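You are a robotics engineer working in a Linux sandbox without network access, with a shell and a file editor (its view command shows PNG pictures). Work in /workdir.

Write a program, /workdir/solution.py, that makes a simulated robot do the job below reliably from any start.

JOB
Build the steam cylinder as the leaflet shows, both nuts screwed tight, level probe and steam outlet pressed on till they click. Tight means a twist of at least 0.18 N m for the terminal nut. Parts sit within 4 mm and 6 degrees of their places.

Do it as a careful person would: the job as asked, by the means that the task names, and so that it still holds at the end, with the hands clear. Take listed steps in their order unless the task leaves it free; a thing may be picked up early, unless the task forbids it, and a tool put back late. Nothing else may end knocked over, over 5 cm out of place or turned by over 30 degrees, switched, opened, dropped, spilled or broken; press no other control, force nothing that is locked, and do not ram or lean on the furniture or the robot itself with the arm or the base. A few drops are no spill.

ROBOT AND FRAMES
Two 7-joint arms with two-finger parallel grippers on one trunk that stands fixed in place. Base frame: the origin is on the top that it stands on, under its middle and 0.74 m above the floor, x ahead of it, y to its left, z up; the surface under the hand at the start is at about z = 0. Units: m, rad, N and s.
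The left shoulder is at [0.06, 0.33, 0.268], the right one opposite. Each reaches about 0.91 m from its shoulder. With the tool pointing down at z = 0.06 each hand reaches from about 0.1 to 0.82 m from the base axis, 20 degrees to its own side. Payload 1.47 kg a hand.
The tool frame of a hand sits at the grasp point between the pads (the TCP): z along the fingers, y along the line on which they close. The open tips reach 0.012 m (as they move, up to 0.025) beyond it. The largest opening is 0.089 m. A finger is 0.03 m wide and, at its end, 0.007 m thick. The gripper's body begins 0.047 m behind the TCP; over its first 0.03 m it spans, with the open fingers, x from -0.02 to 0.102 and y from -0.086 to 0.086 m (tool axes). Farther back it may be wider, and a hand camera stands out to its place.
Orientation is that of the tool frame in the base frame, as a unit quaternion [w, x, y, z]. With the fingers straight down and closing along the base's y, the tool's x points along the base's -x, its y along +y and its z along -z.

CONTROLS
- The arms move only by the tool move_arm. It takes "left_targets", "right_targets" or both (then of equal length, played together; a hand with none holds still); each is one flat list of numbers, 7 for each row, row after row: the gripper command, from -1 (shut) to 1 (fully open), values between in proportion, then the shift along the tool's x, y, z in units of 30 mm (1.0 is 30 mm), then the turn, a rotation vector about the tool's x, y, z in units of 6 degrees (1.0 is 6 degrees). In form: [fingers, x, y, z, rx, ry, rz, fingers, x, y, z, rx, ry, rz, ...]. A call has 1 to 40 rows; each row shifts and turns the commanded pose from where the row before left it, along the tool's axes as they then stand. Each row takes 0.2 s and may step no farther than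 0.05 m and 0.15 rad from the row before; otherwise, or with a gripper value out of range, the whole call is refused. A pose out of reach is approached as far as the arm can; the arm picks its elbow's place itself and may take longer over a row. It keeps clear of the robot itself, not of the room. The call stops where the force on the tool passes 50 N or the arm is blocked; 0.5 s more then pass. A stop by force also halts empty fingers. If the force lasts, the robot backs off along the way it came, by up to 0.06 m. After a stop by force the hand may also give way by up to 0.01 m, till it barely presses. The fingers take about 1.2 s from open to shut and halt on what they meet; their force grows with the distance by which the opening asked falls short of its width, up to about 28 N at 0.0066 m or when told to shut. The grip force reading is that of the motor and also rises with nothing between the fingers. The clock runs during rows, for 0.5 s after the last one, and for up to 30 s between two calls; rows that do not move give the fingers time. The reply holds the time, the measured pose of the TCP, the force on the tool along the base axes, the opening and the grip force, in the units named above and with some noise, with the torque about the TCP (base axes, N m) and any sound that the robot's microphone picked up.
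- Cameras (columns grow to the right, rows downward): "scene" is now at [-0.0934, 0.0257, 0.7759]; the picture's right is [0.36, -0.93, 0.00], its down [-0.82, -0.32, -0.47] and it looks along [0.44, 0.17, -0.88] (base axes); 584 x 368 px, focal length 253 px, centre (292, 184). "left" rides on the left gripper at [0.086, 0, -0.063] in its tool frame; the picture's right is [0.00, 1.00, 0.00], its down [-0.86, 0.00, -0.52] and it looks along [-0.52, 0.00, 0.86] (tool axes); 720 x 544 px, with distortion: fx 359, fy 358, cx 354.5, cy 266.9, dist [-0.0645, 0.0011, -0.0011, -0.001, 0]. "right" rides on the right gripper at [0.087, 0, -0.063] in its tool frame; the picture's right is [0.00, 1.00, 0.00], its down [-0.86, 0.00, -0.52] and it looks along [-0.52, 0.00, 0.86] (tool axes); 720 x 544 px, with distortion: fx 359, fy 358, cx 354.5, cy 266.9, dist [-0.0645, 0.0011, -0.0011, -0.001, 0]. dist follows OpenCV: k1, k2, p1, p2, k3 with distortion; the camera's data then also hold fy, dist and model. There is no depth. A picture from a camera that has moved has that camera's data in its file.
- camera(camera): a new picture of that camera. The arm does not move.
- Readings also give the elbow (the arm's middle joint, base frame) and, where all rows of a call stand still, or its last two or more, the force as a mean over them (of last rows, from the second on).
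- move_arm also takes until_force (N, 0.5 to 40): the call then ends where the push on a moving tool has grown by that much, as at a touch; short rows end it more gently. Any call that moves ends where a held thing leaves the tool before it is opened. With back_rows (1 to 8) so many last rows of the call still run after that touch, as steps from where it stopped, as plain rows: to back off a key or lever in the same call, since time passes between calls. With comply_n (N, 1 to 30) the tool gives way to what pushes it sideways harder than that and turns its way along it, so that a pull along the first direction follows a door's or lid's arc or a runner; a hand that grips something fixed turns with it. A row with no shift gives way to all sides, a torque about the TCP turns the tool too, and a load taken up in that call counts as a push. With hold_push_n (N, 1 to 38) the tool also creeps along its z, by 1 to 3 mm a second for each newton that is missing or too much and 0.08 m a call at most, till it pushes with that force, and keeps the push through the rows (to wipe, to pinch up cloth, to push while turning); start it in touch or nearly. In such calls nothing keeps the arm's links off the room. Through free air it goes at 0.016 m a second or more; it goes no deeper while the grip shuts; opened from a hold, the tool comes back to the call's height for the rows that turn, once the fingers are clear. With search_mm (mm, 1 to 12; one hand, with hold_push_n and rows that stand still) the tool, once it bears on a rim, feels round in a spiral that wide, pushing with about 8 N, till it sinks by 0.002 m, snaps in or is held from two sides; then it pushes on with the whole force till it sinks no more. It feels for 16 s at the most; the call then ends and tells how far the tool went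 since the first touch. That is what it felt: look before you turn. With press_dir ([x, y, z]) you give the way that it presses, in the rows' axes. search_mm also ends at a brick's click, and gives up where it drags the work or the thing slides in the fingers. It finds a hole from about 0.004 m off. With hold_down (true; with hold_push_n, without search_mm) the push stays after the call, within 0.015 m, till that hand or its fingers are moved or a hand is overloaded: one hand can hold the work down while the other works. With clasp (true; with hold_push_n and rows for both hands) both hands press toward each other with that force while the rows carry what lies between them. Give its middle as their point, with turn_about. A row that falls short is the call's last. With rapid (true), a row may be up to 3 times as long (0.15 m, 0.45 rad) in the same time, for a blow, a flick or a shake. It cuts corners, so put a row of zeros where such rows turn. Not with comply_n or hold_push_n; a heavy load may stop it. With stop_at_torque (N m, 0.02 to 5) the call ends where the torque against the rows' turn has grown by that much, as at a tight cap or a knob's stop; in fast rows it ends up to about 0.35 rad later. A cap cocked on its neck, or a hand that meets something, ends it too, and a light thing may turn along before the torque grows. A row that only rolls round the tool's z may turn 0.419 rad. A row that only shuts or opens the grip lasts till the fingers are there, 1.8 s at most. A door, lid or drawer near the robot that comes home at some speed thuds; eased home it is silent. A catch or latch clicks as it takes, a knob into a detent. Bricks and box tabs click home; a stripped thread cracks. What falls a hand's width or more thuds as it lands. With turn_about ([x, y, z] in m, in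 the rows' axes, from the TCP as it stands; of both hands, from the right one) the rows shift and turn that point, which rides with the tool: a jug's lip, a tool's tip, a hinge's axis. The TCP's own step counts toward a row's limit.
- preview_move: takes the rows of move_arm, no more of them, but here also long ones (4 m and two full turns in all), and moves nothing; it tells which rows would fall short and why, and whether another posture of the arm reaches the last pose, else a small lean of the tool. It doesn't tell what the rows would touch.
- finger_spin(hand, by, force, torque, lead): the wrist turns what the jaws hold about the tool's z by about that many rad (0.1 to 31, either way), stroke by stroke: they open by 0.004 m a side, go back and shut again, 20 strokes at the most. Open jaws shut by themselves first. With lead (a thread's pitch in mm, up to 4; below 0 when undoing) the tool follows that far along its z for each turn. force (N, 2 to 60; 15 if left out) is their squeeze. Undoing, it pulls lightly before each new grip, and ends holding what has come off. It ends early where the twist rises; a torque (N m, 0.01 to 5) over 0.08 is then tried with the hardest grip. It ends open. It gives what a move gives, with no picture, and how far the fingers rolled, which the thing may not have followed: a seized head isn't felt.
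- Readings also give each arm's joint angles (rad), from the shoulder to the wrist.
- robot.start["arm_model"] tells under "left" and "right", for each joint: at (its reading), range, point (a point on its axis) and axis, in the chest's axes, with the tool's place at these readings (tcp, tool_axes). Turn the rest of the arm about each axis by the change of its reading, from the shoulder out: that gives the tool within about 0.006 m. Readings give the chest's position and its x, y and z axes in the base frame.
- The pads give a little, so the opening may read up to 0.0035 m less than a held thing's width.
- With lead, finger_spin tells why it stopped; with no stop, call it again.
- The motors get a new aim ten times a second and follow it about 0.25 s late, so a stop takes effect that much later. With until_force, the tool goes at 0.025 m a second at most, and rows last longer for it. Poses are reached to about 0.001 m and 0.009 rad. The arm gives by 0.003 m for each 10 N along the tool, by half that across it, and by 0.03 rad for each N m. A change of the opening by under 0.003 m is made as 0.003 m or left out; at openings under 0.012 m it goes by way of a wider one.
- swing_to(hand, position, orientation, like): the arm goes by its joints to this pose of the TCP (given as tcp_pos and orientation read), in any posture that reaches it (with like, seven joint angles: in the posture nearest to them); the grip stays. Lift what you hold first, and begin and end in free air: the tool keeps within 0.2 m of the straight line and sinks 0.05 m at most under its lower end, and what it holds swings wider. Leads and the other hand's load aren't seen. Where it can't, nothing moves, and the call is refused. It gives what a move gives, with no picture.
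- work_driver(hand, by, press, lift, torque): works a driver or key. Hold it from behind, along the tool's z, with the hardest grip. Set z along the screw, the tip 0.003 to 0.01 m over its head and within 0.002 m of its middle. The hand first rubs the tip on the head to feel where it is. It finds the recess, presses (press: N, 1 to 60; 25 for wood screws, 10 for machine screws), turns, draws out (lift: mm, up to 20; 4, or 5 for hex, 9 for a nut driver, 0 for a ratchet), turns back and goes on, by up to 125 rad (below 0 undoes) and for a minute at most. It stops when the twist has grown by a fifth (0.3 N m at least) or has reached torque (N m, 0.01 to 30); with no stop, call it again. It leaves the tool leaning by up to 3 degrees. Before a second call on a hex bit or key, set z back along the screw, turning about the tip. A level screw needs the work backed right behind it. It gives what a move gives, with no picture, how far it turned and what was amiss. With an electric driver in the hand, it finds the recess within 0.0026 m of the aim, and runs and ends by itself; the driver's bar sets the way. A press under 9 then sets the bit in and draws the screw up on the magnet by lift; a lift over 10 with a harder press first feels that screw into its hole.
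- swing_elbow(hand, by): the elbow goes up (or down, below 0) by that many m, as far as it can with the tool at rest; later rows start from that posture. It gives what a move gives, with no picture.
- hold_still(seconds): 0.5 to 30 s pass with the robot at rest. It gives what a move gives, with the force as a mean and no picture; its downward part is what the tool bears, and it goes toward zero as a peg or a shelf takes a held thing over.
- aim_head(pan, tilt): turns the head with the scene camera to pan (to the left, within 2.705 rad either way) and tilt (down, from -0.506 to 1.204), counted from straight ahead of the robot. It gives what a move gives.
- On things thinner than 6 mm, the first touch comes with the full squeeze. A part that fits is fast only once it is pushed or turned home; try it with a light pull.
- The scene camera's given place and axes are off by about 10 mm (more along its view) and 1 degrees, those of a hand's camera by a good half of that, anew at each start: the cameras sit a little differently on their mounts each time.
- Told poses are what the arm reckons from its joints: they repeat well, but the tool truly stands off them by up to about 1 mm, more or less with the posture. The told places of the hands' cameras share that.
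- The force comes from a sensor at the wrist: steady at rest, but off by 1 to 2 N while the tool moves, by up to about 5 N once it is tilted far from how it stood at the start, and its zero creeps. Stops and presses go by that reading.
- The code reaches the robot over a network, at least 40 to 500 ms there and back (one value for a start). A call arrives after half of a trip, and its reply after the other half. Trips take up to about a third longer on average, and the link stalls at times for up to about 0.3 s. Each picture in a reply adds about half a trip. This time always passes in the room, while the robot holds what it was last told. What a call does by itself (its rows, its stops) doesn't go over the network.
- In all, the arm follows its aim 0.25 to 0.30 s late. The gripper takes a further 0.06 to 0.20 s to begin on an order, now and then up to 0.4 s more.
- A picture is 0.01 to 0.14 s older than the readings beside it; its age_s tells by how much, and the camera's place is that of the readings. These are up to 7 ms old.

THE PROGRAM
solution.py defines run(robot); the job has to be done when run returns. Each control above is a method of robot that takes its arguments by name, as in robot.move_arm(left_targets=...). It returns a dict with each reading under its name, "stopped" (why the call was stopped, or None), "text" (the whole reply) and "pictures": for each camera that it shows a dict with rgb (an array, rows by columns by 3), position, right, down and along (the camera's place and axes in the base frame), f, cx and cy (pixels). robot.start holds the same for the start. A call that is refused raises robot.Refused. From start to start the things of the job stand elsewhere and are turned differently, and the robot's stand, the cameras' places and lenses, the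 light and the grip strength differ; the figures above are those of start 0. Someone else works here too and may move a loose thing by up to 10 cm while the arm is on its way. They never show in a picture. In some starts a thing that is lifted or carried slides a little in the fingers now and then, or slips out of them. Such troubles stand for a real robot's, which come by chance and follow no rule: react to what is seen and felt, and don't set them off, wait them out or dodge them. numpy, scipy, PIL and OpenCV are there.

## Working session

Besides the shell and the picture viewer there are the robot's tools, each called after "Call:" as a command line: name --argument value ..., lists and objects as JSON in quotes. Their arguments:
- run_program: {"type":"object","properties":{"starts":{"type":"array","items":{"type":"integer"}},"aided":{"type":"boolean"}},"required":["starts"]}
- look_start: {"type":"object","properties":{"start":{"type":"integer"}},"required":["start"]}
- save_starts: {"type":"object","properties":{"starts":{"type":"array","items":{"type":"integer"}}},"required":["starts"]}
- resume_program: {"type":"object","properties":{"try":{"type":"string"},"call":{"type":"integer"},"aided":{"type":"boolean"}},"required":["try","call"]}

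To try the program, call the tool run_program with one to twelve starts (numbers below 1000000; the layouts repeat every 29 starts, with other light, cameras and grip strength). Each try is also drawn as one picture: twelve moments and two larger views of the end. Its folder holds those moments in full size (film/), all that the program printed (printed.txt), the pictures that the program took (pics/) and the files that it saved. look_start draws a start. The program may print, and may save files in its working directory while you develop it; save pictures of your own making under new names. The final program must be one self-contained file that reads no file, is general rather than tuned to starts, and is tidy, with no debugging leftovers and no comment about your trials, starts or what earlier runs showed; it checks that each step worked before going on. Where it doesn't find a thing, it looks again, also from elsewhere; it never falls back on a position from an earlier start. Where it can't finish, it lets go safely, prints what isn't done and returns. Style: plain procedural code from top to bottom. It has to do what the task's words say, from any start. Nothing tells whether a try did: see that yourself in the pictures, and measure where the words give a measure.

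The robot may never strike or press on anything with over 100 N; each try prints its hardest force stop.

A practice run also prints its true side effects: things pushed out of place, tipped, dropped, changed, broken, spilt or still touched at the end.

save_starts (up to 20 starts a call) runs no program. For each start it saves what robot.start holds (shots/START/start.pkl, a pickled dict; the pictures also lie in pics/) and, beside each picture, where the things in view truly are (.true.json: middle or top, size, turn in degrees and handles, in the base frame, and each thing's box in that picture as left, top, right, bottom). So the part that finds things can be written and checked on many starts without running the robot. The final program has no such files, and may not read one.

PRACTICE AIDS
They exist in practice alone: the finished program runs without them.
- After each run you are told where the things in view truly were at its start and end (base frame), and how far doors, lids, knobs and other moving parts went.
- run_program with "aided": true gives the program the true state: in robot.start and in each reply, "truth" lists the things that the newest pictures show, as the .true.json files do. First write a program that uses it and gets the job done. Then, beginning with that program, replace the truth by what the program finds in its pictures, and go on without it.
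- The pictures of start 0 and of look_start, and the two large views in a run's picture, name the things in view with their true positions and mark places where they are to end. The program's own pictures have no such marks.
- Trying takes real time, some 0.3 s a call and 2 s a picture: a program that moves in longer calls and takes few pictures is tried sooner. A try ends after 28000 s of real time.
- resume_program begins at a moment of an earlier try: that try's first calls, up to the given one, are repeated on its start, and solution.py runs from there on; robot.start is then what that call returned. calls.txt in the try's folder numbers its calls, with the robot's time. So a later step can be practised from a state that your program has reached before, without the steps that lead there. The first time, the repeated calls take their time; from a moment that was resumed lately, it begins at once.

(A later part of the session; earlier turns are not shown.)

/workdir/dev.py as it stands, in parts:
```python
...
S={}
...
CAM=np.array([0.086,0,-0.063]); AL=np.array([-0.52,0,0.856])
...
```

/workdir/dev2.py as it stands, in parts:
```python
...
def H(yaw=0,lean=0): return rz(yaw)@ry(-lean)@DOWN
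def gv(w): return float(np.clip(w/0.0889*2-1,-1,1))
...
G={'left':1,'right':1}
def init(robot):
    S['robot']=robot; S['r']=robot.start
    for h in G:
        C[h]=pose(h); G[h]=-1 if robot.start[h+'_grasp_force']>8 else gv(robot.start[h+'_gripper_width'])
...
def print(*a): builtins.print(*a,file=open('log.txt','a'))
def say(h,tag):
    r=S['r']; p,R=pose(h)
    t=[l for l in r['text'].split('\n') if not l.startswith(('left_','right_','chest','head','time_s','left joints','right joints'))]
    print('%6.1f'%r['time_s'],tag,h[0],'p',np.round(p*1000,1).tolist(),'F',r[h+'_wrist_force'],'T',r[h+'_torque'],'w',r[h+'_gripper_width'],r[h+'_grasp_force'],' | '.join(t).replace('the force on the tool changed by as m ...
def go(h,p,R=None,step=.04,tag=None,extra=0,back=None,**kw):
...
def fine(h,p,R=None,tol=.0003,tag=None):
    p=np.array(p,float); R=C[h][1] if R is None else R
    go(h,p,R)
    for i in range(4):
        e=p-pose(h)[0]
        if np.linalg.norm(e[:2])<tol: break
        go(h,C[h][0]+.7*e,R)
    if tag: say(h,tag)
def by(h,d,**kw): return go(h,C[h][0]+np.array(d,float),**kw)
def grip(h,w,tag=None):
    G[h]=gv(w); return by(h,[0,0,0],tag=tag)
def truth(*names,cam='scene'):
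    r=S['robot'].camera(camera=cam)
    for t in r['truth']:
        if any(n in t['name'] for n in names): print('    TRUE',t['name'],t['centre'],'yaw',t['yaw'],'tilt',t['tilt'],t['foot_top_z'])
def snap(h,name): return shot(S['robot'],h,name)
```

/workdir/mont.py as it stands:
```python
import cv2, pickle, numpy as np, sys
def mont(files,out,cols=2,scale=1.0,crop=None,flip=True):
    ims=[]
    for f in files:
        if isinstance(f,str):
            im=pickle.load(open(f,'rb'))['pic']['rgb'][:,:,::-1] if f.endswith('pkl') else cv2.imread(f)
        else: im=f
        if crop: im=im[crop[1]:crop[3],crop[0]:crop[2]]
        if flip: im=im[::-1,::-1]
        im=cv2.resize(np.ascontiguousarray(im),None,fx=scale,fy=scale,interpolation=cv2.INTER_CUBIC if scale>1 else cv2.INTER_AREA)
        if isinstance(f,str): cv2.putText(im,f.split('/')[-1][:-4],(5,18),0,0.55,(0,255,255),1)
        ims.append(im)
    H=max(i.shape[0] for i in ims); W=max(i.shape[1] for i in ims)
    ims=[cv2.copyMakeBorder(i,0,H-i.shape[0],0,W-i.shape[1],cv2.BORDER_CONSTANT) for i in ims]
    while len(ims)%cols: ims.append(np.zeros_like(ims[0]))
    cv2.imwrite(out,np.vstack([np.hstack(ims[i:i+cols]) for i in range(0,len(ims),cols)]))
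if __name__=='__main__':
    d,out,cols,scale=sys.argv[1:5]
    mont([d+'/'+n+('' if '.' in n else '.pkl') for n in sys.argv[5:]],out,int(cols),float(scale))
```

View /workdir/v/a.png

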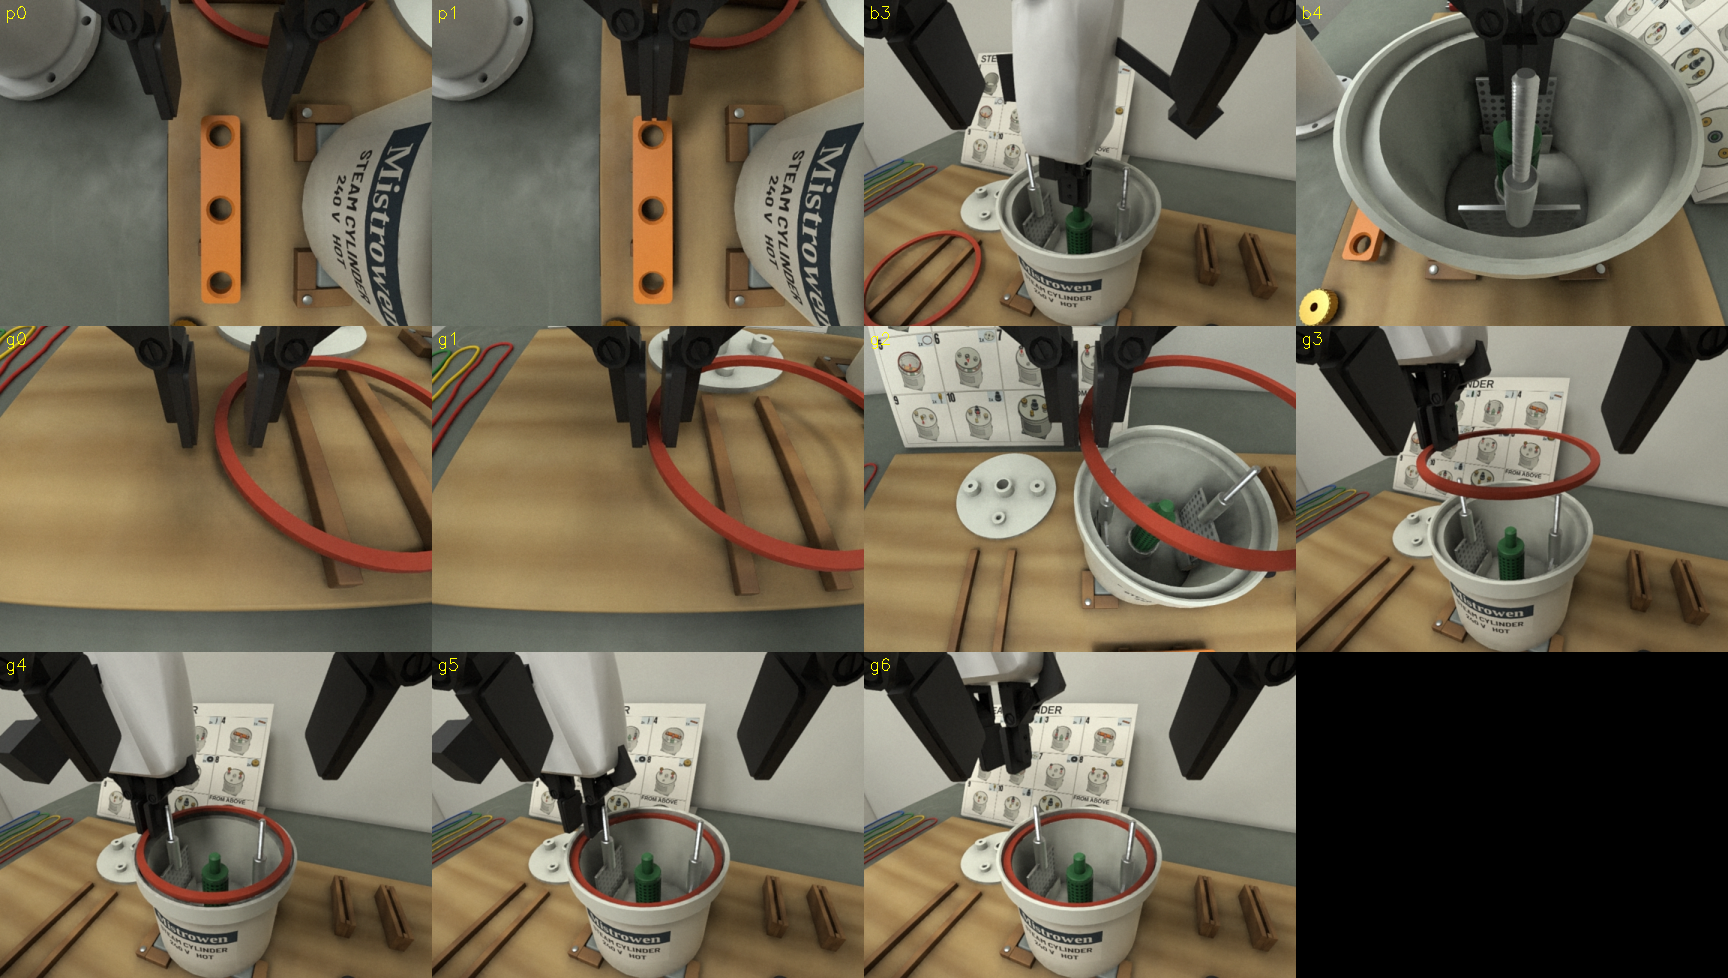

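```bash
cd /workdir; cat > solution.py <<'E'
import sys; sys.path.insert(0,'/workdir')
from dev2 import *
def watch(h,t,d,tilt,yaw):
    R=H(yaw,tilt-31.2); go(h,np.array(t)-d*R@AL-R@CAM,R)
def run(robot):
    init(robot); L='left';R='right'
    sx,sy=.355,.18
    G[R]=gv(.045)
    Rb=H(-90,-30); g=np.array([.225,sy-.045,.0285])-.017*Rb[:,2]
    go(R,g-.2*Rb[:,2],Rb);go(R,g-.03*Rb[:,2]); go(R,g,step=.01,until_force=5,tag='at bar'); grip(R,0,'grip bar'); snap(R,'p1')
    by(R,[0,0,.06]); by(R,[0,-.25,.0]); spot=np.array([.43,sy-.33,0])
    go(R,[.43,g[1]-.33,g[2]+.04]); by(R,[0,0,-.06],step=.005,until_force=4,tag='set'); grip(R,.045); by(R,[0,0,.05]); truth('bar',cam=R)
    go(R,spot+[0,0,.1],H(-90)); fine(R,spot+[0,0,.039]); grip(R,0,'regrip'); by(R,[0,0,.22])
    go(R,[sx,sy,.25]); fine(R,[sx,sy+.004,.215]); snap(R,'b0');
    G[L]=1; watch(L,[sx,sy,.16],.22,45,-20); snap(L,'b1')
    go(R,[sx,sy+.004,.175],step=.004,until_force=4,tag='insert'); snap(L,'b2')
    go(R,[sx,sy+.003,.13],step=.004,until_force=4,tag='insert'); snap(L,'b3'); snap(R,'b4'); truth('bar','electrode','strainer',cam=R)
    go(R,[sx,sy,.13],step=.004,until_force=4,tag='insert')
    grip(R,.04); go(R,[sx,sy,.26]); truth('bar','electrode','strainer',cam=R); snap(R,'b5')
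    go(R,[.3,-.1,.3],H(0))
    G[L]=gv(.025); by(L,[0,0,.05])
    d=.0722*np.array([.7071,.7071,0]); gp=np.array([.27,.37,.0])+d
    go(L,gp+[0,0,.28],H(135)); fine(L,gp+[0,0,.022+.0248+.0005]); grip(L,0,'grip gasket'); by(L,[0,0,.03],step=.01,tag='lift')
    by(L,[0,0,.17]); go(L,d+[sx,sy,.24]); snap(L,'g2')
    fine(L,d+[sx,sy,.185]); snap(L,'g3'); by(L,[0,0,-.02],step=.004,until_force=4,tag='insert')
    grip(L,.02); by(L,[0,0,.07]); truth('gasket',cam=L)
    G[L]=gv(.045)
    go(L,[.44,.37,.25],H(90)); fine(L,[.44,.37,.018+.0248+.002]); grip(L,0,'grip lid'); snap(L,'l0'); by(L,[0,0,.21],tag='lift')
    go(L,[sx,sy,.25]); fine(L,[sx,sy,.222]); snap(L,'l1'); G[R]=1; watch(R,[sx,sy,.17],.2,75,20); snap(R,'l2'); truth('lid','electrode',cam=R)
    go(L,[sx,sy,.168],step=.004,until_force=4,tag='insert'); snap(R,'l3'); truth('lid','electrode',cam=R)
E
```

```text
(no output)
```

Call:
resume_program --try "008_start0" --call 64 --aided true

```text
start 0: the program ran to its end; ended at 192 s after 78 calls; force stops 0; side effects: steam lid is still touched; picture: runs/010_start0/film.png
truly, at the start (base frame, m): tall strainer middle [0.457, -0.158, 0.066], turned 125.0 degrees; electrode middle [0.43, 0.018, 0.092], turned -90.0 degrees; electrode middle [0.43, -0.047, 0.092], turned -90.0 degrees; spacer bar middle [0.225, 0.18, 0.027], turned -90.0 degrees; rim gasket middle [0.27, 0.37, 0.025], turned -90.0 degrees; cylinder lid middle [0.44, 0.37, 0.024], turned -90.0 degrees; sealing washer middle [0.32, 0.02, 0.024], turned -90.0 degrees; sealing washer middle [0.32, -0.04, 0.024], turned -90.0 degrees; terminal nut middle [0.197, 0.081, 0.019], turned -178.0 degrees; terminal nut middle [0.278, -0.028, 0.019], turned -131.0 degrees; level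 probe middle [0.197, -0.082, 0.02], turned 41.0 degrees; steam outlet middle [0.209, -0.143, 0.027], turned 124.0 degrees; cylinder shell middle [0.355, 0.18, 0.081], turned -90.0 degrees; cylinder kit board middle [0.355, 0.18, 0.024], turned -90.0 degrees; blue work t-shirt middle [0.358, -0.358, 0.048], its own corners (two of the hem, then the upper outer ends) [[0.349, -0.265, 0.009], [0.377, -0.369, 0.006], [0.228, -0.278, 0.016], [0.417, -0.289, 0.005]], the middle of its top edge [0.325, -0.467, 0.009], 12% lying open; cylinder leaflet middle [0.642, 0.385, 0.133], turned -90.0 degrees
truly, at the end (base frame, m): tall strainer middle [0.355, 0.18, 0.078], turned 170.0 degrees; electrode middle [0.355, 0.23, 0.104], turned -90.0 degrees; electrode middle [0.355, 0.13, 0.104], turned -90.0 degrees; rim gasket middle [0.356, 0.181, 0.14], turned -90.0 degrees; cylinder lid middle [0.355, 0.179, 0.163], turned -90.0 degrees; terminal nut middle [0.197, 0.081, 0.019], turned -178.0 degrees; terminal nut middle [0.278, -0.028, 0.019], turned -131.0 degrees; level probe middle [0.197, -0.082, 0.02], turned 47.0 degrees; steam outlet middle [0.209, -0.143, 0.027], turned 124.0 degrees; cylinder shell middle [0.355, 0.18, 0.081], turned -90.0 degrees; cylinder kit board middle [0.355, 0.18, 0.024], turned -90.0 degrees; cylinder leaflet middle [0.642, 0.385, 0.133], turned -90.0 degrees
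```

```bash
cd /workdir; D=$(ls -d runs/*|tail -1); echo $D; cut -c1-290 $D/log.txt | sed 's/stops so far[^|]*//' ; python3 mont.py $D v/a.png 4 0.6 p1 b0 b1 b3 b4 b5 g2 g3 l0 l1 l2 l3; tail -1 $D/calls.txt
```

```text
runs/010_start0
  92.7 at bar r p [224.1, 125.9, 43.6] F [0.3, 0.0, 0.8] T [-0.05, 0.02, 0.01] w 0.0446 0.2 
  94.3 grip bar r p [224.2, 125.7, 43.7] F [-0.2, 0.0, 0.6] T [-0.05, -0.03, -0.02] w 0.0263 28.6 
 104.1 set r p [428.6, -203.8, 41.7] F [-0.1, 0.1, 0.8] T [-0.11, 0.0, 0.0] w 0.0259 28.1 stopped in row 11 (right hand): TOUCH
    TRUE spacer bar [0.429, -0.149, 0.017] yaw -91.0 tilt 0 [0.012, 0.022]
 113.4 regrip r p [430.0, -149.9, 39.1] F [-0.6, 0.2, 1.2] T [0.07, 0.0, 0.01] w 0.0259 28.2 
 127.5 insert r p [356.0, 183.0, 210.5] F [0.2, -2.3, 1.5] T [0.15, 0.06, 0.13] w 0.0259 28.5 right hand out of reach, approached as far as the arm can: row 3 (row 3: the arm would meet the other arm; short by 0.004 m and 0.0 rad)
 128.9 insert r p [355.9, 183.1, 210.7] F [0.3, -2.2, 1.2] T [0.12, 0.05, 0.14] w 0.0259 27.4 right hand out of reach, approached as far as the arm can: row 1 (row 1: the arm would meet the other arm; short by 0.004 m and 0.0 rad)
    TRUE tall strainer [0.355, 0.18, 0.078] yaw 170.0 tilt 0 [0.024, 0.132]
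    TRUE electrode [0.355, 0.232, 0.104] yaw -90.0 tilt 2 [0.024, 0.184]
    TRUE electrode [0.355, 0.132, 0.104] yaw -90.0 tilt 2 [0.024, 0.184]
    TRUE spacer bar [0.356, 0.184, 0.189] yaw -90.0 tilt 0 [0.183, 0.194]
 131.2 insert r p [355.7, 183.8, 210.3] F [0.4, -2.5, 1.4] T [0.14, 0.07, 0.15] w 0.0259 27.8 right hand out of reach, approached as far as the arm can: row 1 (row 1: the arm would meet the other arm; short by 0.003 m and 0.0 rad)
    TRUE tall strainer [0.355, 0.18, 0.078] yaw 170.0 tilt 0 [0.024, 0.132]
    TRUE electrode [0.355, 0.229, 0.104] yaw -90.0 tilt 1 [0.024, 0.184]
    TRUE electrode [0.355, 0.129, 0.104] yaw -90.0 tilt 1 [0.024, 0.184]
    TRUE spacer bar [0.357, 0.179, 0.14] yaw -90.0 tilt 35 [0.129, 0.152]
 149.2 grip gasket l p [321.1, 421.2, 47.3] F [0.1, -0.1, 0.1] T [-0.01, 0.01, 0.02] w 0.0083 27.6 
 150.7 lift l p [321.3, 421.7, 77.3] F [0.0, 0.0, -0.2] T [0.01, -0.02, 0.0] w 0.0083 28.2 
 163.8 insert l p [406.2, 231.5, 173.6] F [-0.3, -0.2, 0.6] T [0.03, -0.01, 0.01] w 0.0083 27.7 stopped in row 5 (left hand): TOUCH
    TRUE rim gasket [0.356, 0.181, 0.14] yaw -90.0 tilt 0 [0.137, 0.142]
 174.8 grip lid l p [440.3, 370.2, 45.6] F [-0.3, 0.2, 0.2] T [-0.07, 0.02, -0.02] w 0.0248 27.7 
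 177.2 lift l p [440.3, 370.2, 255.5] F [-0.1, -0.2, -1.0] T [0.03, -0.03, 0.01] w 0.0248 28.1 
    TRUE electrode [0.355, 0.229, 0.104] yaw -90.0 tilt 1 [0.024, 0.184]
    TRUE electrode [0.355, 0.129, 0.104] yaw -90.0 tilt 1 [0.024, 0.184]
    TRUE cylinder lid [0.355, 0.18, 0.2] yaw -90.0 tilt 0 [0.188, 0.212]
 190.7 insert l p [355.4, 179.1, 185.1] F [-0.2, 0.0, 0.2] T [-0.01, 0.02, 0.0] w 0.0248 28.2 stopped in row 11 (left hand): TOUCH
    TRUE electrode [0.355, 0.23, 0.104] yaw -90.0 tilt 0 [0.024, 0.184]
    TRUE electrode [0.355, 0.13, 0.104] yaw -90.0 tilt 0 [0.024, 0.184]
    TRUE cylinder lid [0.355, 0.179, 0.163] yaw -90.0 tilt 0 [0.151, 0.175]
142 191.4 s camera
```

View /workdir/v/a.png

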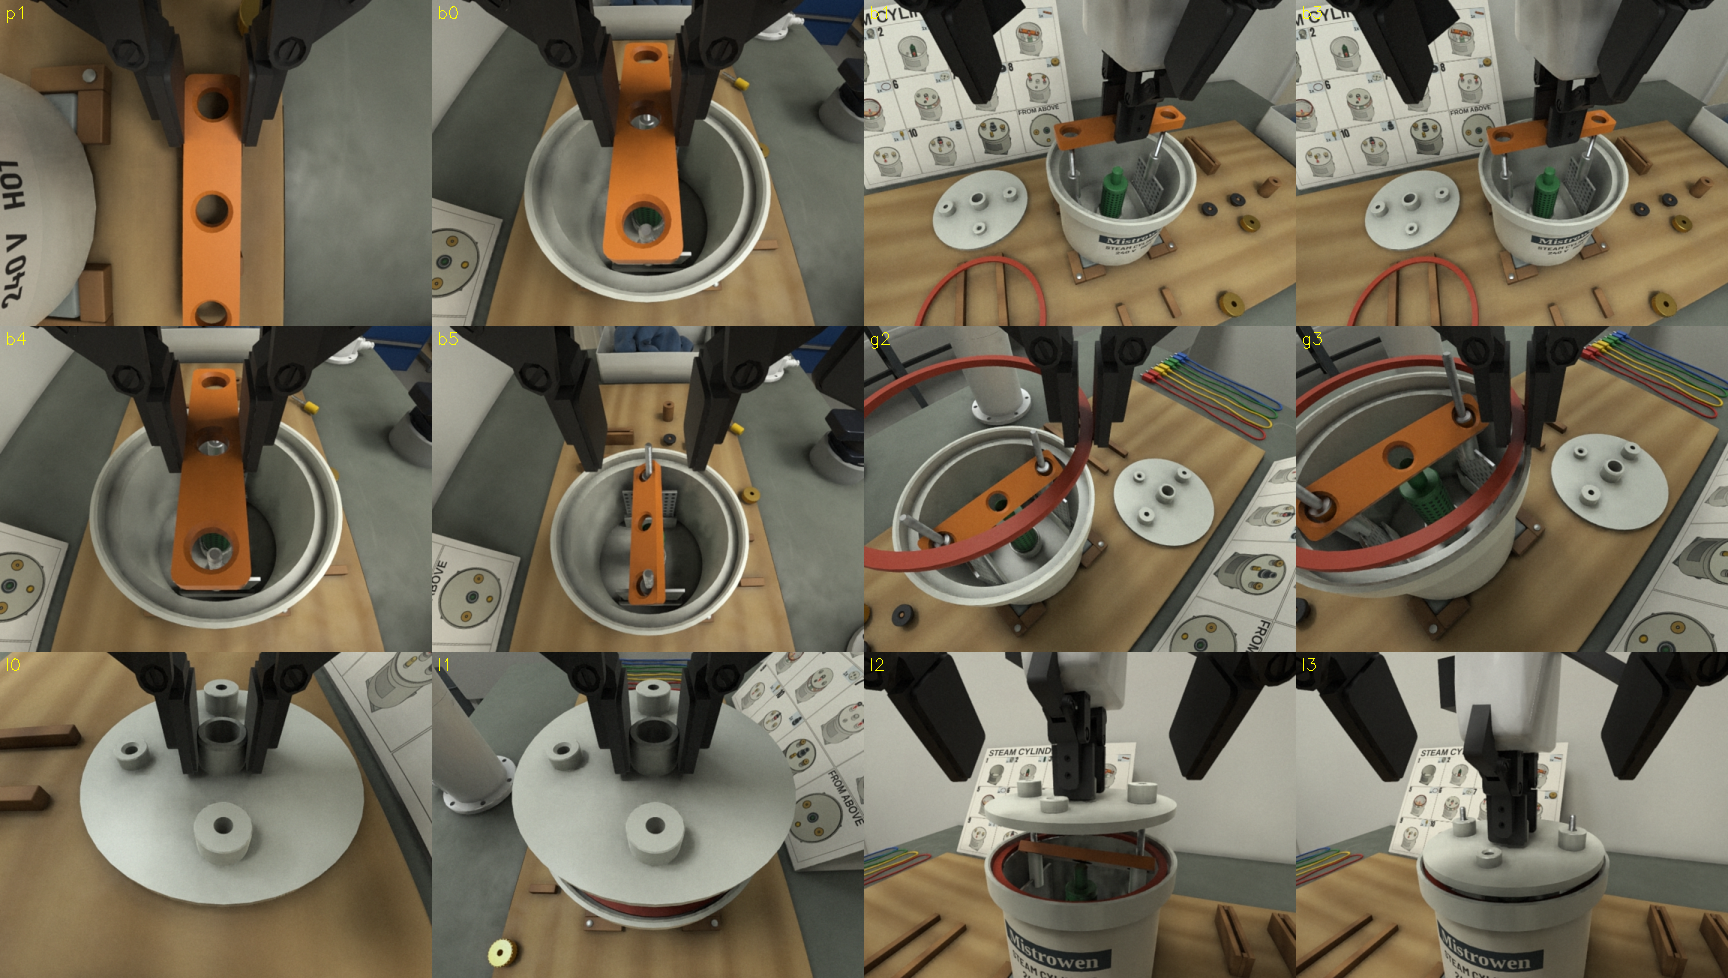

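```bash
cd /workdir; cat > solution.py <<'E'
import sys; sys.path.insert(0,'/workdir')
from dev2 import *
def watch(h,t,d,tilt,yaw):
    R=H(yaw,tilt-31.2); go(h,np.array(t)-d*R@AL-R@CAM,R)
def run(robot):
    init(robot); L='left';R='right'
    sx,sy=.355,.18
    G[R]=gv(.045)
    Rb=H(-90,-30); g=np.array([.225,sy-.045,.0285])-.017*Rb[:,2]
    go(R,g-.2*Rb[:,2],Rb);go(R,g-.03*Rb[:,2]); go(R,g,step=.01,until_force=5); grip(R,0)
    by(R,[0,0,.06]); by(R,[0,-.25,.0]); spot=np.array([.43,sy-.33,0])
    go(R,[.43,g[1]-.33,g[2]+.04]); by(R,[0,0,-.06],step=.005,until_force=4); grip(R,.045); by(R,[0,0,.05])
    go(R,spot+[0,0,.1],H(-90)); fine(R,spot+[0,0,.039]); grip(R,0); by(R,[0,0,.22])
    go(R,[sx,sy,.25]); fine(R,[sx,sy+.002,.215])
    go(R,[sx,sy+.002,.175],step=.004,until_force=4,tag='insert')
    go(R,[sx,sy,.13],step=.004,until_force=4,tag='insert'); snap(R,'b4'); truth('bar','electrode','strainer',cam=R)
    grip(R,.04); go(R,[sx,sy,.26]); truth('bar','electrode',cam=R); snap(R,'b5')
    go(R,[.3,-.1,.3],H(0))
    G[L]=gv(.025)
    d=.0722*np.array([.7071,.7071,0]); gp=np.array([.27,.37,.0])+d
    go(L,gp+[0,0,.28],H(135)); fine(L,gp+[0,0,.022+.0248+.0005]); grip(L,0); by(L,[0,0,.03],step=.01)
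    by(L,[0,0,.17]); go(L,d+[sx,sy,.24])
    fine(L,d+[sx,sy,.185]); by(L,[0,0,-.02],step=.004,until_force=4,tag='insert')
    grip(L,.02); by(L,[0,0,.07]); truth('gasket',cam=L)
    G[L]=gv(.045)
    go(L,[.44,.37,.25],H(90)); fine(L,[.44,.37,.018+.0248+.002]); grip(L,0,'grip lid'); by(L,[0,0,.21])
    go(L,[sx,sy,.25]); fine(L,[sx,sy,.222])
    go(L,[sx,sy,.168],step=.004,until_force=4,tag='insert'); truth('lid',cam=L)
    grip(L,.04); by(L,[0,0,.08]); truth('lid',cam=L); go(L,[.3,.5,.3])
    for wy,ty in ((.02,.05),(-.04,-.05)):
        G[R]=gv(.04); go(R,[.32,wy,.25],H(0)); fine(R,[.32,wy,.019+.0248]); grip(R,0,'grip washer'); by(R,[0,0,.02],step=.005,tag='lift'); go(R,[.32,wy,.23])
        go(R,[sx,sy+ty,.23]); fine(R,[sx,sy+ty,.213]); snap(R,'w0'); by(R,[0,0,-.035],step=.004,until_force=4,tag='insert'); truth('washer',cam=R); grip(R,.036); by(R,[0,0,.06]); snap(R,'w1')
    nx,ny,ty=.278,-.028,-.05
    G[R]=gv(.045); go(R,[nx,ny,.25],H(0)); fine(R,[nx,ny,.0155+.0248]); grip(R,0,'grip nut'); go(R,[nx,ny,.23])
    go(R,[sx,sy+ty,.23]); fine(R,[sx,sy+ty,.217]); snap(R,'n0'); by(R,[0,0,-.035],step=.002,until_force=4,tag='insert'); truth('nut',cam=R); snap(R,'n1')
E
```

```text
(no output)
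```

Call:
resume_program --try "008_start0" --call 64 --aided true

```text
start 0: the program ran to its end; ended at 252 s after 110 calls; force stops 0; side effects: steam nut1 is still touched; picture: runs/011_start0/film.png
truly, at the start (base frame, m): tall strainer middle [0.457, -0.158, 0.066], turned 125.0 degrees; electrode middle [0.43, 0.018, 0.092], turned -90.0 degrees; electrode middle [0.43, -0.047, 0.092], turned -90.0 degrees; spacer bar middle [0.225, 0.18, 0.027], turned -90.0 degrees; rim gasket middle [0.27, 0.37, 0.025], turned -90.0 degrees; cylinder lid middle [0.44, 0.37, 0.024], turned -90.0 degrees; sealing washer middle [0.32, 0.02, 0.024], turned -90.0 degrees; sealing washer middle [0.32, -0.04, 0.024], turned -90.0 degrees; terminal nut middle [0.197, 0.081, 0.019], turned -178.0 degrees; terminal nut middle [0.278, -0.028, 0.019], turned -131.0 degrees; level probe middle [0.197, -0.082, 0.02], turned 41.0 degrees; steam outlet middle [0.209, -0.143, 0.027], turned 124.0 degrees; cylinder shell middle [0.355, 0.18, 0.081], turned -90.0 degrees; cylinder kit board middle [0.355, 0.18, 0.024], turned -90.0 degrees; blue work t-shirt middle [0.358, -0.358, 0.048], its own corners (two of the hem, then the upper outer ends) [[0.349, -0.265, 0.009], [0.377, -0.369, 0.006], [0.228, -0.278, 0.016], [0.417, -0.289, 0.005]], the middle of its top edge [0.325, -0.467, 0.009], 12% lying open; cylinder leaflet middle [0.642, 0.385, 0.133], turned -90.0 degrees
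truly, at the end (base frame, m): electrode middle [0.355, 0.23, 0.104], turned -90.0 degrees; electrode middle [0.355, 0.13, 0.104], turned -90.0 degrees; spacer bar middle [0.355, 0.18, 0.117], turned -90.0 degrees; cylinder lid middle [0.355, 0.18, 0.154], turned -90.0 degrees; sealing washer middle [0.355, 0.229, 0.165], turned -90.0 degrees; sealing washer middle [0.356, 0.129, 0.165], turned -90.0 degrees; terminal nut middle [0.197, 0.081, 0.019], turned -178.0 degrees; terminal nut middle [0.355, 0.13, 0.18], turned -131.0 degrees; level probe middle [0.197, -0.082, 0.02], turned 47.0 degrees; steam outlet middle [0.209, -0.143, 0.027], turned 124.0 degrees; cylinder shell middle [0.355, 0.18, 0.081], turned -90.0 degrees; cylinder kit board middle [0.355, 0.18, 0.024], turned -90.0 degrees; red plug middle [0.224, 0.638, 0.007], turned -90.0 degrees; red lead middle [0.381, 0.65, 0.003]; red plug middle [0.224, 0.662, 0.007], turned -90.0 degrees; yellow plug middle [0.224, 0.685, 0.007], turned -90.0 degrees
```

```bash
cd /workdir; D=$(ls -d runs/*|tail -1); echo $D; cut -c1-290 $D/log.txt | sed 's/stops so far[^|]*//' ; python3 mont.py $D v/a.png 3 0.7 b4 b5 w0 w1 n0 n1; tail -1 $D/calls.txt
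```

```text
runs/011_start0
 103.6 None r p [431.6, -204.8, 41.5] F [0.4, -0.3, 0.7] T [-0.04, 0.03, 0.01] w 0.0259 28.0 stopped in row 11 (right hand): TOUCH
 124.0 insert r p [354.4, 181.8, 174.1] F [0.0, 0.2, -0.1] T [-0.02, -0.01, 0.0] w 0.0259 27.9 
 127.2 insert r p [354.6, 180.7, 138.7] F [0.2, 0.0, 0.5] T [-0.03, -0.01, 0.03] w 0.0259 28.2 stopped in row 12 (right hand): TOUCH
    TRUE tall strainer [0.355, 0.18, 0.078] yaw 170.0 tilt 0 [0.024, 0.132]
    TRUE electrode [0.355, 0.231, 0.104] yaw -90.0 tilt 1 [0.024, 0.184]
    TRUE electrode [0.355, 0.13, 0.104] yaw -90.0 tilt 0 [0.024, 0.184]
    TRUE spacer bar [0.354, 0.18, 0.117] yaw -90.0 tilt 0 [0.112, 0.122]
    TRUE electrode [0.355, 0.231, 0.104] yaw -90.0 tilt 1 [0.024, 0.184]
    TRUE electrode [0.355, 0.13, 0.104] yaw -90.0 tilt 0 [0.024, 0.184]
    TRUE spacer bar [0.354, 0.18, 0.117] yaw -90.0 tilt 0 [0.112, 0.122]
 161.5 insert l p [405.8, 231.2, 173.3] F [-0.6, -0.2, 0.8] T [0.0, -0.02, 0.01] w 0.0083 27.7 stopped in row 5 (left hand): TOUCH
    TRUE rim gasket [0.356, 0.181, 0.14] yaw -90.0 tilt 0 [0.137, 0.142]
 174.0 grip lid l p [439.2, 370.7, 44.6] F [-0.4, 0.2, 0.5] T [-0.11, -0.01, -0.04] w 0.0248 28.1 
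 182.5 insert l p [355.1, 180.5, 174.7] F [-1.1, 0.5, 1.0] T [0.0, 0.04, -0.01] w 0.0248 27.7 stopped in row 14 (left hand): TOUCH
    TRUE cylinder lid [0.355, 0.18, 0.154] yaw -90.0 tilt 0 [0.142, 0.166]
    TRUE cylinder lid [0.355, 0.18, 0.154] yaw -90.0 tilt 0 [0.142, 0.166]
 198.5 grip washer r p [320.4, 19.6, 44.1] F [-0.2, 0.4, 0.2] T [-0.06, -0.05, 0.01] w 0.0241 28.0 
 200.3 lift r p [320.2, 20.2, 64.2] F [-0.4, 0.6, 0.2] T [-0.08, -0.06, 0.0] w 0.0241 28.0 
 208.2 insert r p [354.8, 230.4, 185.0] F [-0.2, 0.1, 0.7] T [-0.03, -0.04, 0.0] w 0.0241 27.5 stopped in row 9 (right hand): TOUCH
    TRUE sealing washer [0.355, 0.23, 0.165] yaw -90.0 tilt 0 [0.162, 0.167]
    TRUE sealing washer [0.32, -0.04, 0.024] yaw -90.0 tilt 0 [0.021, 0.026]
 217.6 grip washer r p [318.8, -40.6, 42.9] F [-0.8, 0.2, 0.5] T [-0.05, -0.13, 0.01] w 0.0241 27.9 
 219.2 lift r p [319.3, -40.5, 63.5] F [-0.4, 0.5, 0.1] T [-0.07, -0.08, 0.01] w 0.0241 28.1 
 230.9 insert r p [354.1, 129.7, 183.7] F [-0.2, 0.1, 0.9] T [-0.03, -0.06, 0.02] w 0.0241 27.9 stopped in row 9 (right hand): TOUCH
    TRUE sealing washer [0.355, 0.229, 0.165] yaw -90.0 tilt 0 [0.162, 0.167]
    TRUE sealing washer [0.356, 0.129, 0.165] yaw -90.0 tilt 0 [0.162, 0.167]
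 240.9 grip nut r p [278.1, -28.6, 40.0] F [-0.3, 0.2, 0.4] T [-0.02, -0.06, 0.01] w 0.0256 28.4 
 251.1 insert r p [354.8, 130.7, 200.8] F [0.0, 0.5, 0.6] T [-0.03, -0.04, 0.02] w 0.0256 27.8 stopped in row 12 (right hand): TOUCH
    TRUE terminal nut [0.197, 0.081, 0.019] yaw -178.0 tilt 0 [0.012, 0.026]
    TRUE terminal nut [0.355, 0.13, 0.18] yaw -131.0 tilt 0 [0.173, 0.187]
174 251.7 s camera
```

View /workdir/v/a.png

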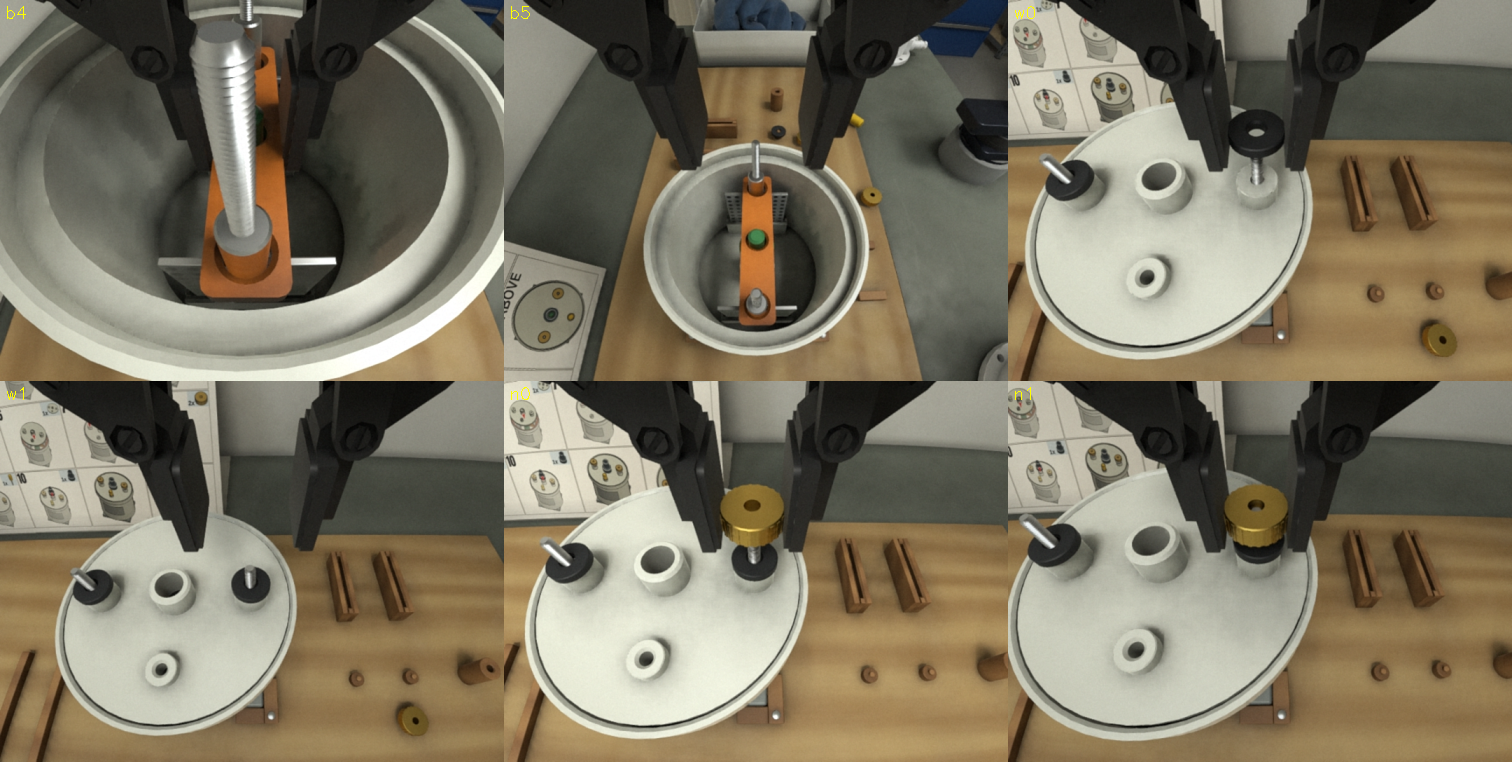

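```bash
cd /workdir
cat > solution.py <<'E'
import sys; sys.path.insert(0,'/workdir')
from dev2 import *
def run(robot):
    S['robot']=robot; robot.start.update(robot.hold_still(seconds=.5))
    init(robot); L='left';R='right'
    sx,sy=.355,.18
    for k in range(4):
        S['r']=robot.finger_spin(hand=R,by=12.6,force=15,torque=.25,lead=1.0); say(R,'spin'); print({k:v for k,v in S['r'].items() if not k.startswith(('left','right','text','truth','chest'))}); truth('nut',cam=R); snap(R,'n%d'%k)
E
```

```text
(no output)
```

Call:
resume_program --try "011_start0" --call 174 --aided true

```text
start 0: the program ran to its end; ended at 426 s after 13 calls; force stops 0; side effects: none; picture: runs/012_start0/film.png
truly, at the start (base frame, m): tall strainer middle [0.457, -0.158, 0.066], turned 125.0 degrees; electrode middle [0.43, 0.018, 0.092], turned -90.0 degrees; electrode middle [0.43, -0.047, 0.092], turned -90.0 degrees; spacer bar middle [0.225, 0.18, 0.027], turned -90.0 degrees; rim gasket middle [0.27, 0.37, 0.025], turned -90.0 degrees; cylinder lid middle [0.44, 0.37, 0.024], turned -90.0 degrees; sealing washer middle [0.32, 0.02, 0.024], turned -90.0 degrees; sealing washer middle [0.32, -0.04, 0.024], turned -90.0 degrees; terminal nut middle [0.197, 0.081, 0.019], turned -178.0 degrees; terminal nut middle [0.278, -0.028, 0.019], turned -131.0 degrees; level probe middle [0.197, -0.082, 0.02], turned 41.0 degrees; steam outlet middle [0.209, -0.143, 0.027], turned 124.0 degrees; cylinder shell middle [0.355, 0.18, 0.081], turned -90.0 degrees; cylinder kit board middle [0.355, 0.18, 0.024], turned -90.0 degrees; blue work t-shirt middle [0.358, -0.358, 0.048], its own corners (two of the hem, then the upper outer ends) [[0.349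, -0.265, 0.009], [0.377, -0.369, 0.006], [0.228, -0.278, 0.016], [0.417, -0.289, 0.005]], the middle of its top edge [0.325, -0.467, 0.009], 12% lying open; cylinder leaflet middle [0.642, 0.385, 0.133], turned -90.0 degrees
truly, at the end (base frame, m): tall strainer middle [0.355, 0.18, 0.078], turned 169.0 degrees; electrode middle [0.355, 0.23, 0.104], turned -90.0 degrees; electrode middle [0.355, 0.13, 0.104], turned -91.0 degrees; spacer bar middle [0.355, 0.179, 0.117], turned -91.0 degrees; rim gasket middle [0.356, 0.181, 0.14], turned -90.0 degrees; cylinder lid middle [0.355, 0.18, 0.154], turned -91.0 degrees; sealing washer middle [0.356, 0.23, 0.165], turned -91.0 degrees; sealing washer middle [0.355, 0.13, 0.164], turned -91.0 degrees; terminal nut middle [0.197, 0.081, 0.019], turned -178.0 degrees; terminal nut middle [0.355, 0.13, 0.174], turned -135.0 degrees; level probe middle [0.197, -0.082, 0.02], turned 47.0 degrees; steam outlet middle [0.209, -0.143, 0.027], turned 124.0 degrees; cylinder shell middle [0.355, 0.18, 0.081], turned -91.0 degrees; cylinder kit board middle [0.355, 0.18, 0.024], turned -90.0 degrees; red plug middle [0.224, 0.638, 0.007], turned -90.0 degrees; red lead middle [0.381, 0.65, 0.003]
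```

```bash
cd /workdir; D=$(ls -d runs/*|tail -1); echo $D; cut -c1-600 $D/log.txt | grep -v "0.197, 0.081" ; tail -1 $D/calls.txt
```

```text
runs/012_start0
 295.8 spin r p [355.2, 130.3, 198.9] F [-0.2, -0.2, 0.3] T [0.03, -0.04, 0.01] w 0.0385 0.1 fingers rolled: 12.601 | strokes: 5
{'stopped': None, 'time_s': 295.8, 'head pan, tilt': [0.367, 1.082], 'fingers rolled': 12.601, 'strokes': 5, 'pictures': {}}
    TRUE terminal nut [0.355, 0.13, 0.178] yaw -134.0 tilt 0 [0.171, 0.185]
 350.1 spin r p [355.4, 129.4, 197.3] F [-0.5, -0.2, 0.3] T [0.02, -0.1, 0.0] w 0.0385 0.1 fingers rolled: 12.601 | strokes: 6
{'stopped': None, 'time_s': 350.1, 'head pan, tilt': [0.367, 1.082], 'fingers rolled': 12.601, 'strokes': 6, 'pictures': {}}
    TRUE terminal nut [0.356, 0.129, 0.176] yaw -139.0 tilt 0 [0.169, 0.183]
 411.9 spin r p [354.3, 130.3, 195.3] F [-0.1, 0.0, 0.4] T [-0.02, -0.03, -0.01] w 0.0385 0.1 fingers rolled: 11.746 | strokes: 7 | stopped: the twist at the wrist rose to the torque asked for
{'stopped': 'the twist at the wrist rose to the torque asked for', 'time_s': 411.9, 'head pan, tilt': [0.367, 1.082], 'fingers rolled': 11.746, 'strokes': 7, 'pictures': {}}
    TRUE terminal nut [0.356, 0.13, 0.174] yaw -134.0 tilt 0 [0.167, 0.181]
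 424.8 spin r p [354.8, 130.5, 195.2] F [-0.2, 0.0, 0.4] T [-0.01, -0.05, 0.0] w 0.0385 0.0 fingers rolled: 0.017 | strokes: 2 | stopped: the twist at the wrist rose to the torque asked for
{'stopped': 'the twist at the wrist rose to the torque asked for', 'time_s': 424.8, 'head pan, tilt': [0.367, 1.082], 'fingers rolled': 0.017, 'strokes': 2, 'pictures': {}}
    TRUE terminal nut [0.355, 0.13, 0.174] yaw -135.0 tilt 0 [0.167, 0.181]
187 425.4 s camera
```

```bash
cd /workdir; ls runs | tail -3
cat > solution.py <<'E'
import sys; sys.path.insert(0,'/workdir')
from dev2 import *
def run(robot):
    S['robot']=robot; robot.start.update(robot.hold_still(seconds=.5))
    init(robot); L='left';R='right'
    sx,sy=.355,.18
    by(R,[0,0,.07]); go(R,[.3,-.1,.26],H(0)); truth('probe','outlet',cam=R)
    # probe: truth yaw 47 -> axis (pin->cap) heading 137
    c=np.array([.197,-.082,.02]); a=np.array([np.cos(np.radians(137)),np.sin(np.radians(137)),0])
    G[R]=gv(.035); cap=c+.017*a
    go(R,cap+[0,0,.15],H(-43)); snap(R,'p0'); fine(R,cap+[0,0,.0185]); grip(R,0,'grip probe'); snap(R,'p1'); by(R,[0,0,.08])
    W=np.array([.46,sy-.35,.02]); yaw=-180+40
    go(R,W+[0,0,.1],H(yaw)); by(R,[0,0,-.1],step=.005,until_force=4,tag='set'); grip(R,.035); by(R,[0,0,.1]); truth('probe',cam=R); snap(R,'p2')
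    # tool z must point from cap to pin: heading yaw -> H(yaw+180,-65)
    go(R,W+[0,0,.15],H(40)); Rp=H(40,-65); K=W.copy(); K[2]=.0135; K[:2]+=-.003*np.array([np.cos(np.radians(40)),np.sin(np.radians(40))])
    g=K+.015*Rp[:,0]-.025*Rp[:,2]
    go(R,g+[0,0,.08],Rp,tag='steep'); snap(R,'p3'); fine(R,g,tag='at'); grip(R,0,'grip probe'); snap(R,'p4'); by(R,[0,0,.2]); truth('probe',cam=R)
    go(R,[.33,0,.28],H(40,25),tag='turned'); truth('probe',cam=R); snap(R,'p5')
E
```

```text
010_start0
011_start0
012_start0
```

Call:
resume_program --try "012_start0" --call 187 --aided true

```text
start 0: the program ran to its end; ended at 471 s after 34 calls; force stops 0; side effects: none; picture: runs/013_start0/film.png
truly, at the start (base frame, m): tall strainer middle [0.457, -0.158, 0.066], turned 125.0 degrees; electrode middle [0.43, 0.018, 0.092], turned -90.0 degrees; electrode middle [0.43, -0.047, 0.092], turned -90.0 degrees; spacer bar middle [0.225, 0.18, 0.027], turned -90.0 degrees; rim gasket middle [0.27, 0.37, 0.025], turned -90.0 degrees; cylinder lid middle [0.44, 0.37, 0.024], turned -90.0 degrees; sealing washer middle [0.32, 0.02, 0.024], turned -90.0 degrees; sealing washer middle [0.32, -0.04, 0.024], turned -90.0 degrees; terminal nut middle [0.197, 0.081, 0.019], turned -178.0 degrees; terminal nut middle [0.278, -0.028, 0.019], turned -131.0 degrees; level probe middle [0.197, -0.082, 0.02], turned 41.0 degrees; steam outlet middle [0.209, -0.143, 0.027], turned 124.0 degrees; cylinder shell middle [0.355, 0.18, 0.081], turned -90.0 degrees; cylinder kit board middle [0.355, 0.18, 0.024], turned -90.0 degrees; blue work t-shirt middle [0.358, -0.358, 0.048], its own corners (two of the hem, then the upper outer ends) [[0.349, -0.265,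 0.009], [0.377, -0.369, 0.006], [0.228, -0.278, 0.016], [0.417, -0.289, 0.005]], the middle of its top edge [0.325, -0.467, 0.009], 12% lying open; cylinder leaflet middle [0.642, 0.385, 0.133], turned -90.0 degrees
truly, at the end (base frame, m): electrode middle [0.355, 0.23, 0.104], turned -90.0 degrees; electrode middle [0.355, 0.13, 0.104], turned -91.0 degrees; cylinder lid middle [0.355, 0.18, 0.154], turned -91.0 degrees; sealing washer middle [0.356, 0.23, 0.165], turned -91.0 degrees; sealing washer middle [0.355, 0.13, 0.164], turned -91.0 degrees; terminal nut middle [0.197, 0.081, 0.019], turned -178.0 degrees; terminal nut middle [0.355, 0.13, 0.174], turned -135.0 degrees; level probe middle [0.197, -0.082, 0.02], turned 47.0 degrees; steam outlet middle [0.209, -0.143, 0.027], turned 124.0 degrees; cylinder shell middle [0.355, 0.18, 0.081], turned -91.0 degrees; cylinder kit board middle [0.355, 0.18, 0.024], turned -90.0 degrees; red plug middle [0.224, 0.638, 0.007], turned -90.0 degrees; red lead middle [0.381, 0.65, 0.003]; red plug middle [0.224, 0.662, 0.007], turned -90.0 degrees; yellow plug middle [0.224, 0.685, 0.007], turned -90.0 degrees; yellow lead middle [0.381, 0.698, 0.003]
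```

```bash
cd /workdir; D=$(ls -d runs/*|tail -1); echo $D; cut -c1-290 $D/log.txt | sed 's/stops so far[^|]*//' ; python3 mont.py $D v/a.png 3 0.7 p0 p1 p2 p3 p4 p5; tail -1 $D/calls.txt
```

```text
runs/013_start0
    TRUE level probe [0.197, -0.082, 0.02] yaw 47.0 tilt 91 [0.01, 0.03]
    TRUE steam outlet [0.209, -0.143, 0.027] yaw 124.0 tilt 101 [0.007, 0.047]
 442.5 grip probe r p [292.8, -97.5, 254.0] F [-0.3, 0.1, 0.5] T [-0.02, -0.08, 0.0] w 0.0 22.8 
 449.1 set r p [295.4, -99.4, 262.7] F [-0.3, -0.1, 0.5] T [0.0, -0.07, 0.01] w 0.0 22.4 right hand out of reach, approached as far as the arm can: row 15 (row 15: the arm would meet the robot's body; short by 0.005 m and 0.0 rad)
    TRUE level probe [0.197, -0.082, 0.02] yaw 47.0 tilt 91 [0.01, 0.03]
 457.8 steep r p [470.3, -161.7, 117.8] F [-0.7, -0.6, -0.4] T [-0.01, -0.04, -0.02] w 0.0349 0.1 
 462.4 at r p [470.1, -161.2, 37.2] F [-1.2, -1.1, -1.3] T [-0.05, 0.0, -0.02] w 0.0349 0.0 
 464.2 grip probe r p [470.1, -161.3, 37.1] F [-1.1, -0.9, -1.2] T [-0.05, 0.01, -0.01] w 0.0 22.8 
    TRUE level probe [0.197, -0.082, 0.02] yaw 47.0 tilt 91 [0.01, 0.03]
 470.1 turned r p [329.4, 1.4, 279.2] F [-0.3, 0.1, 1.5] T [-0.08, 0.03, -0.03] w 0.0 22.8 
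    TRUE level probe [0.197, -0.082, 0.02] yaw 47.0 tilt 91 [0.01, 0.03]
221 470.7 s camera
```

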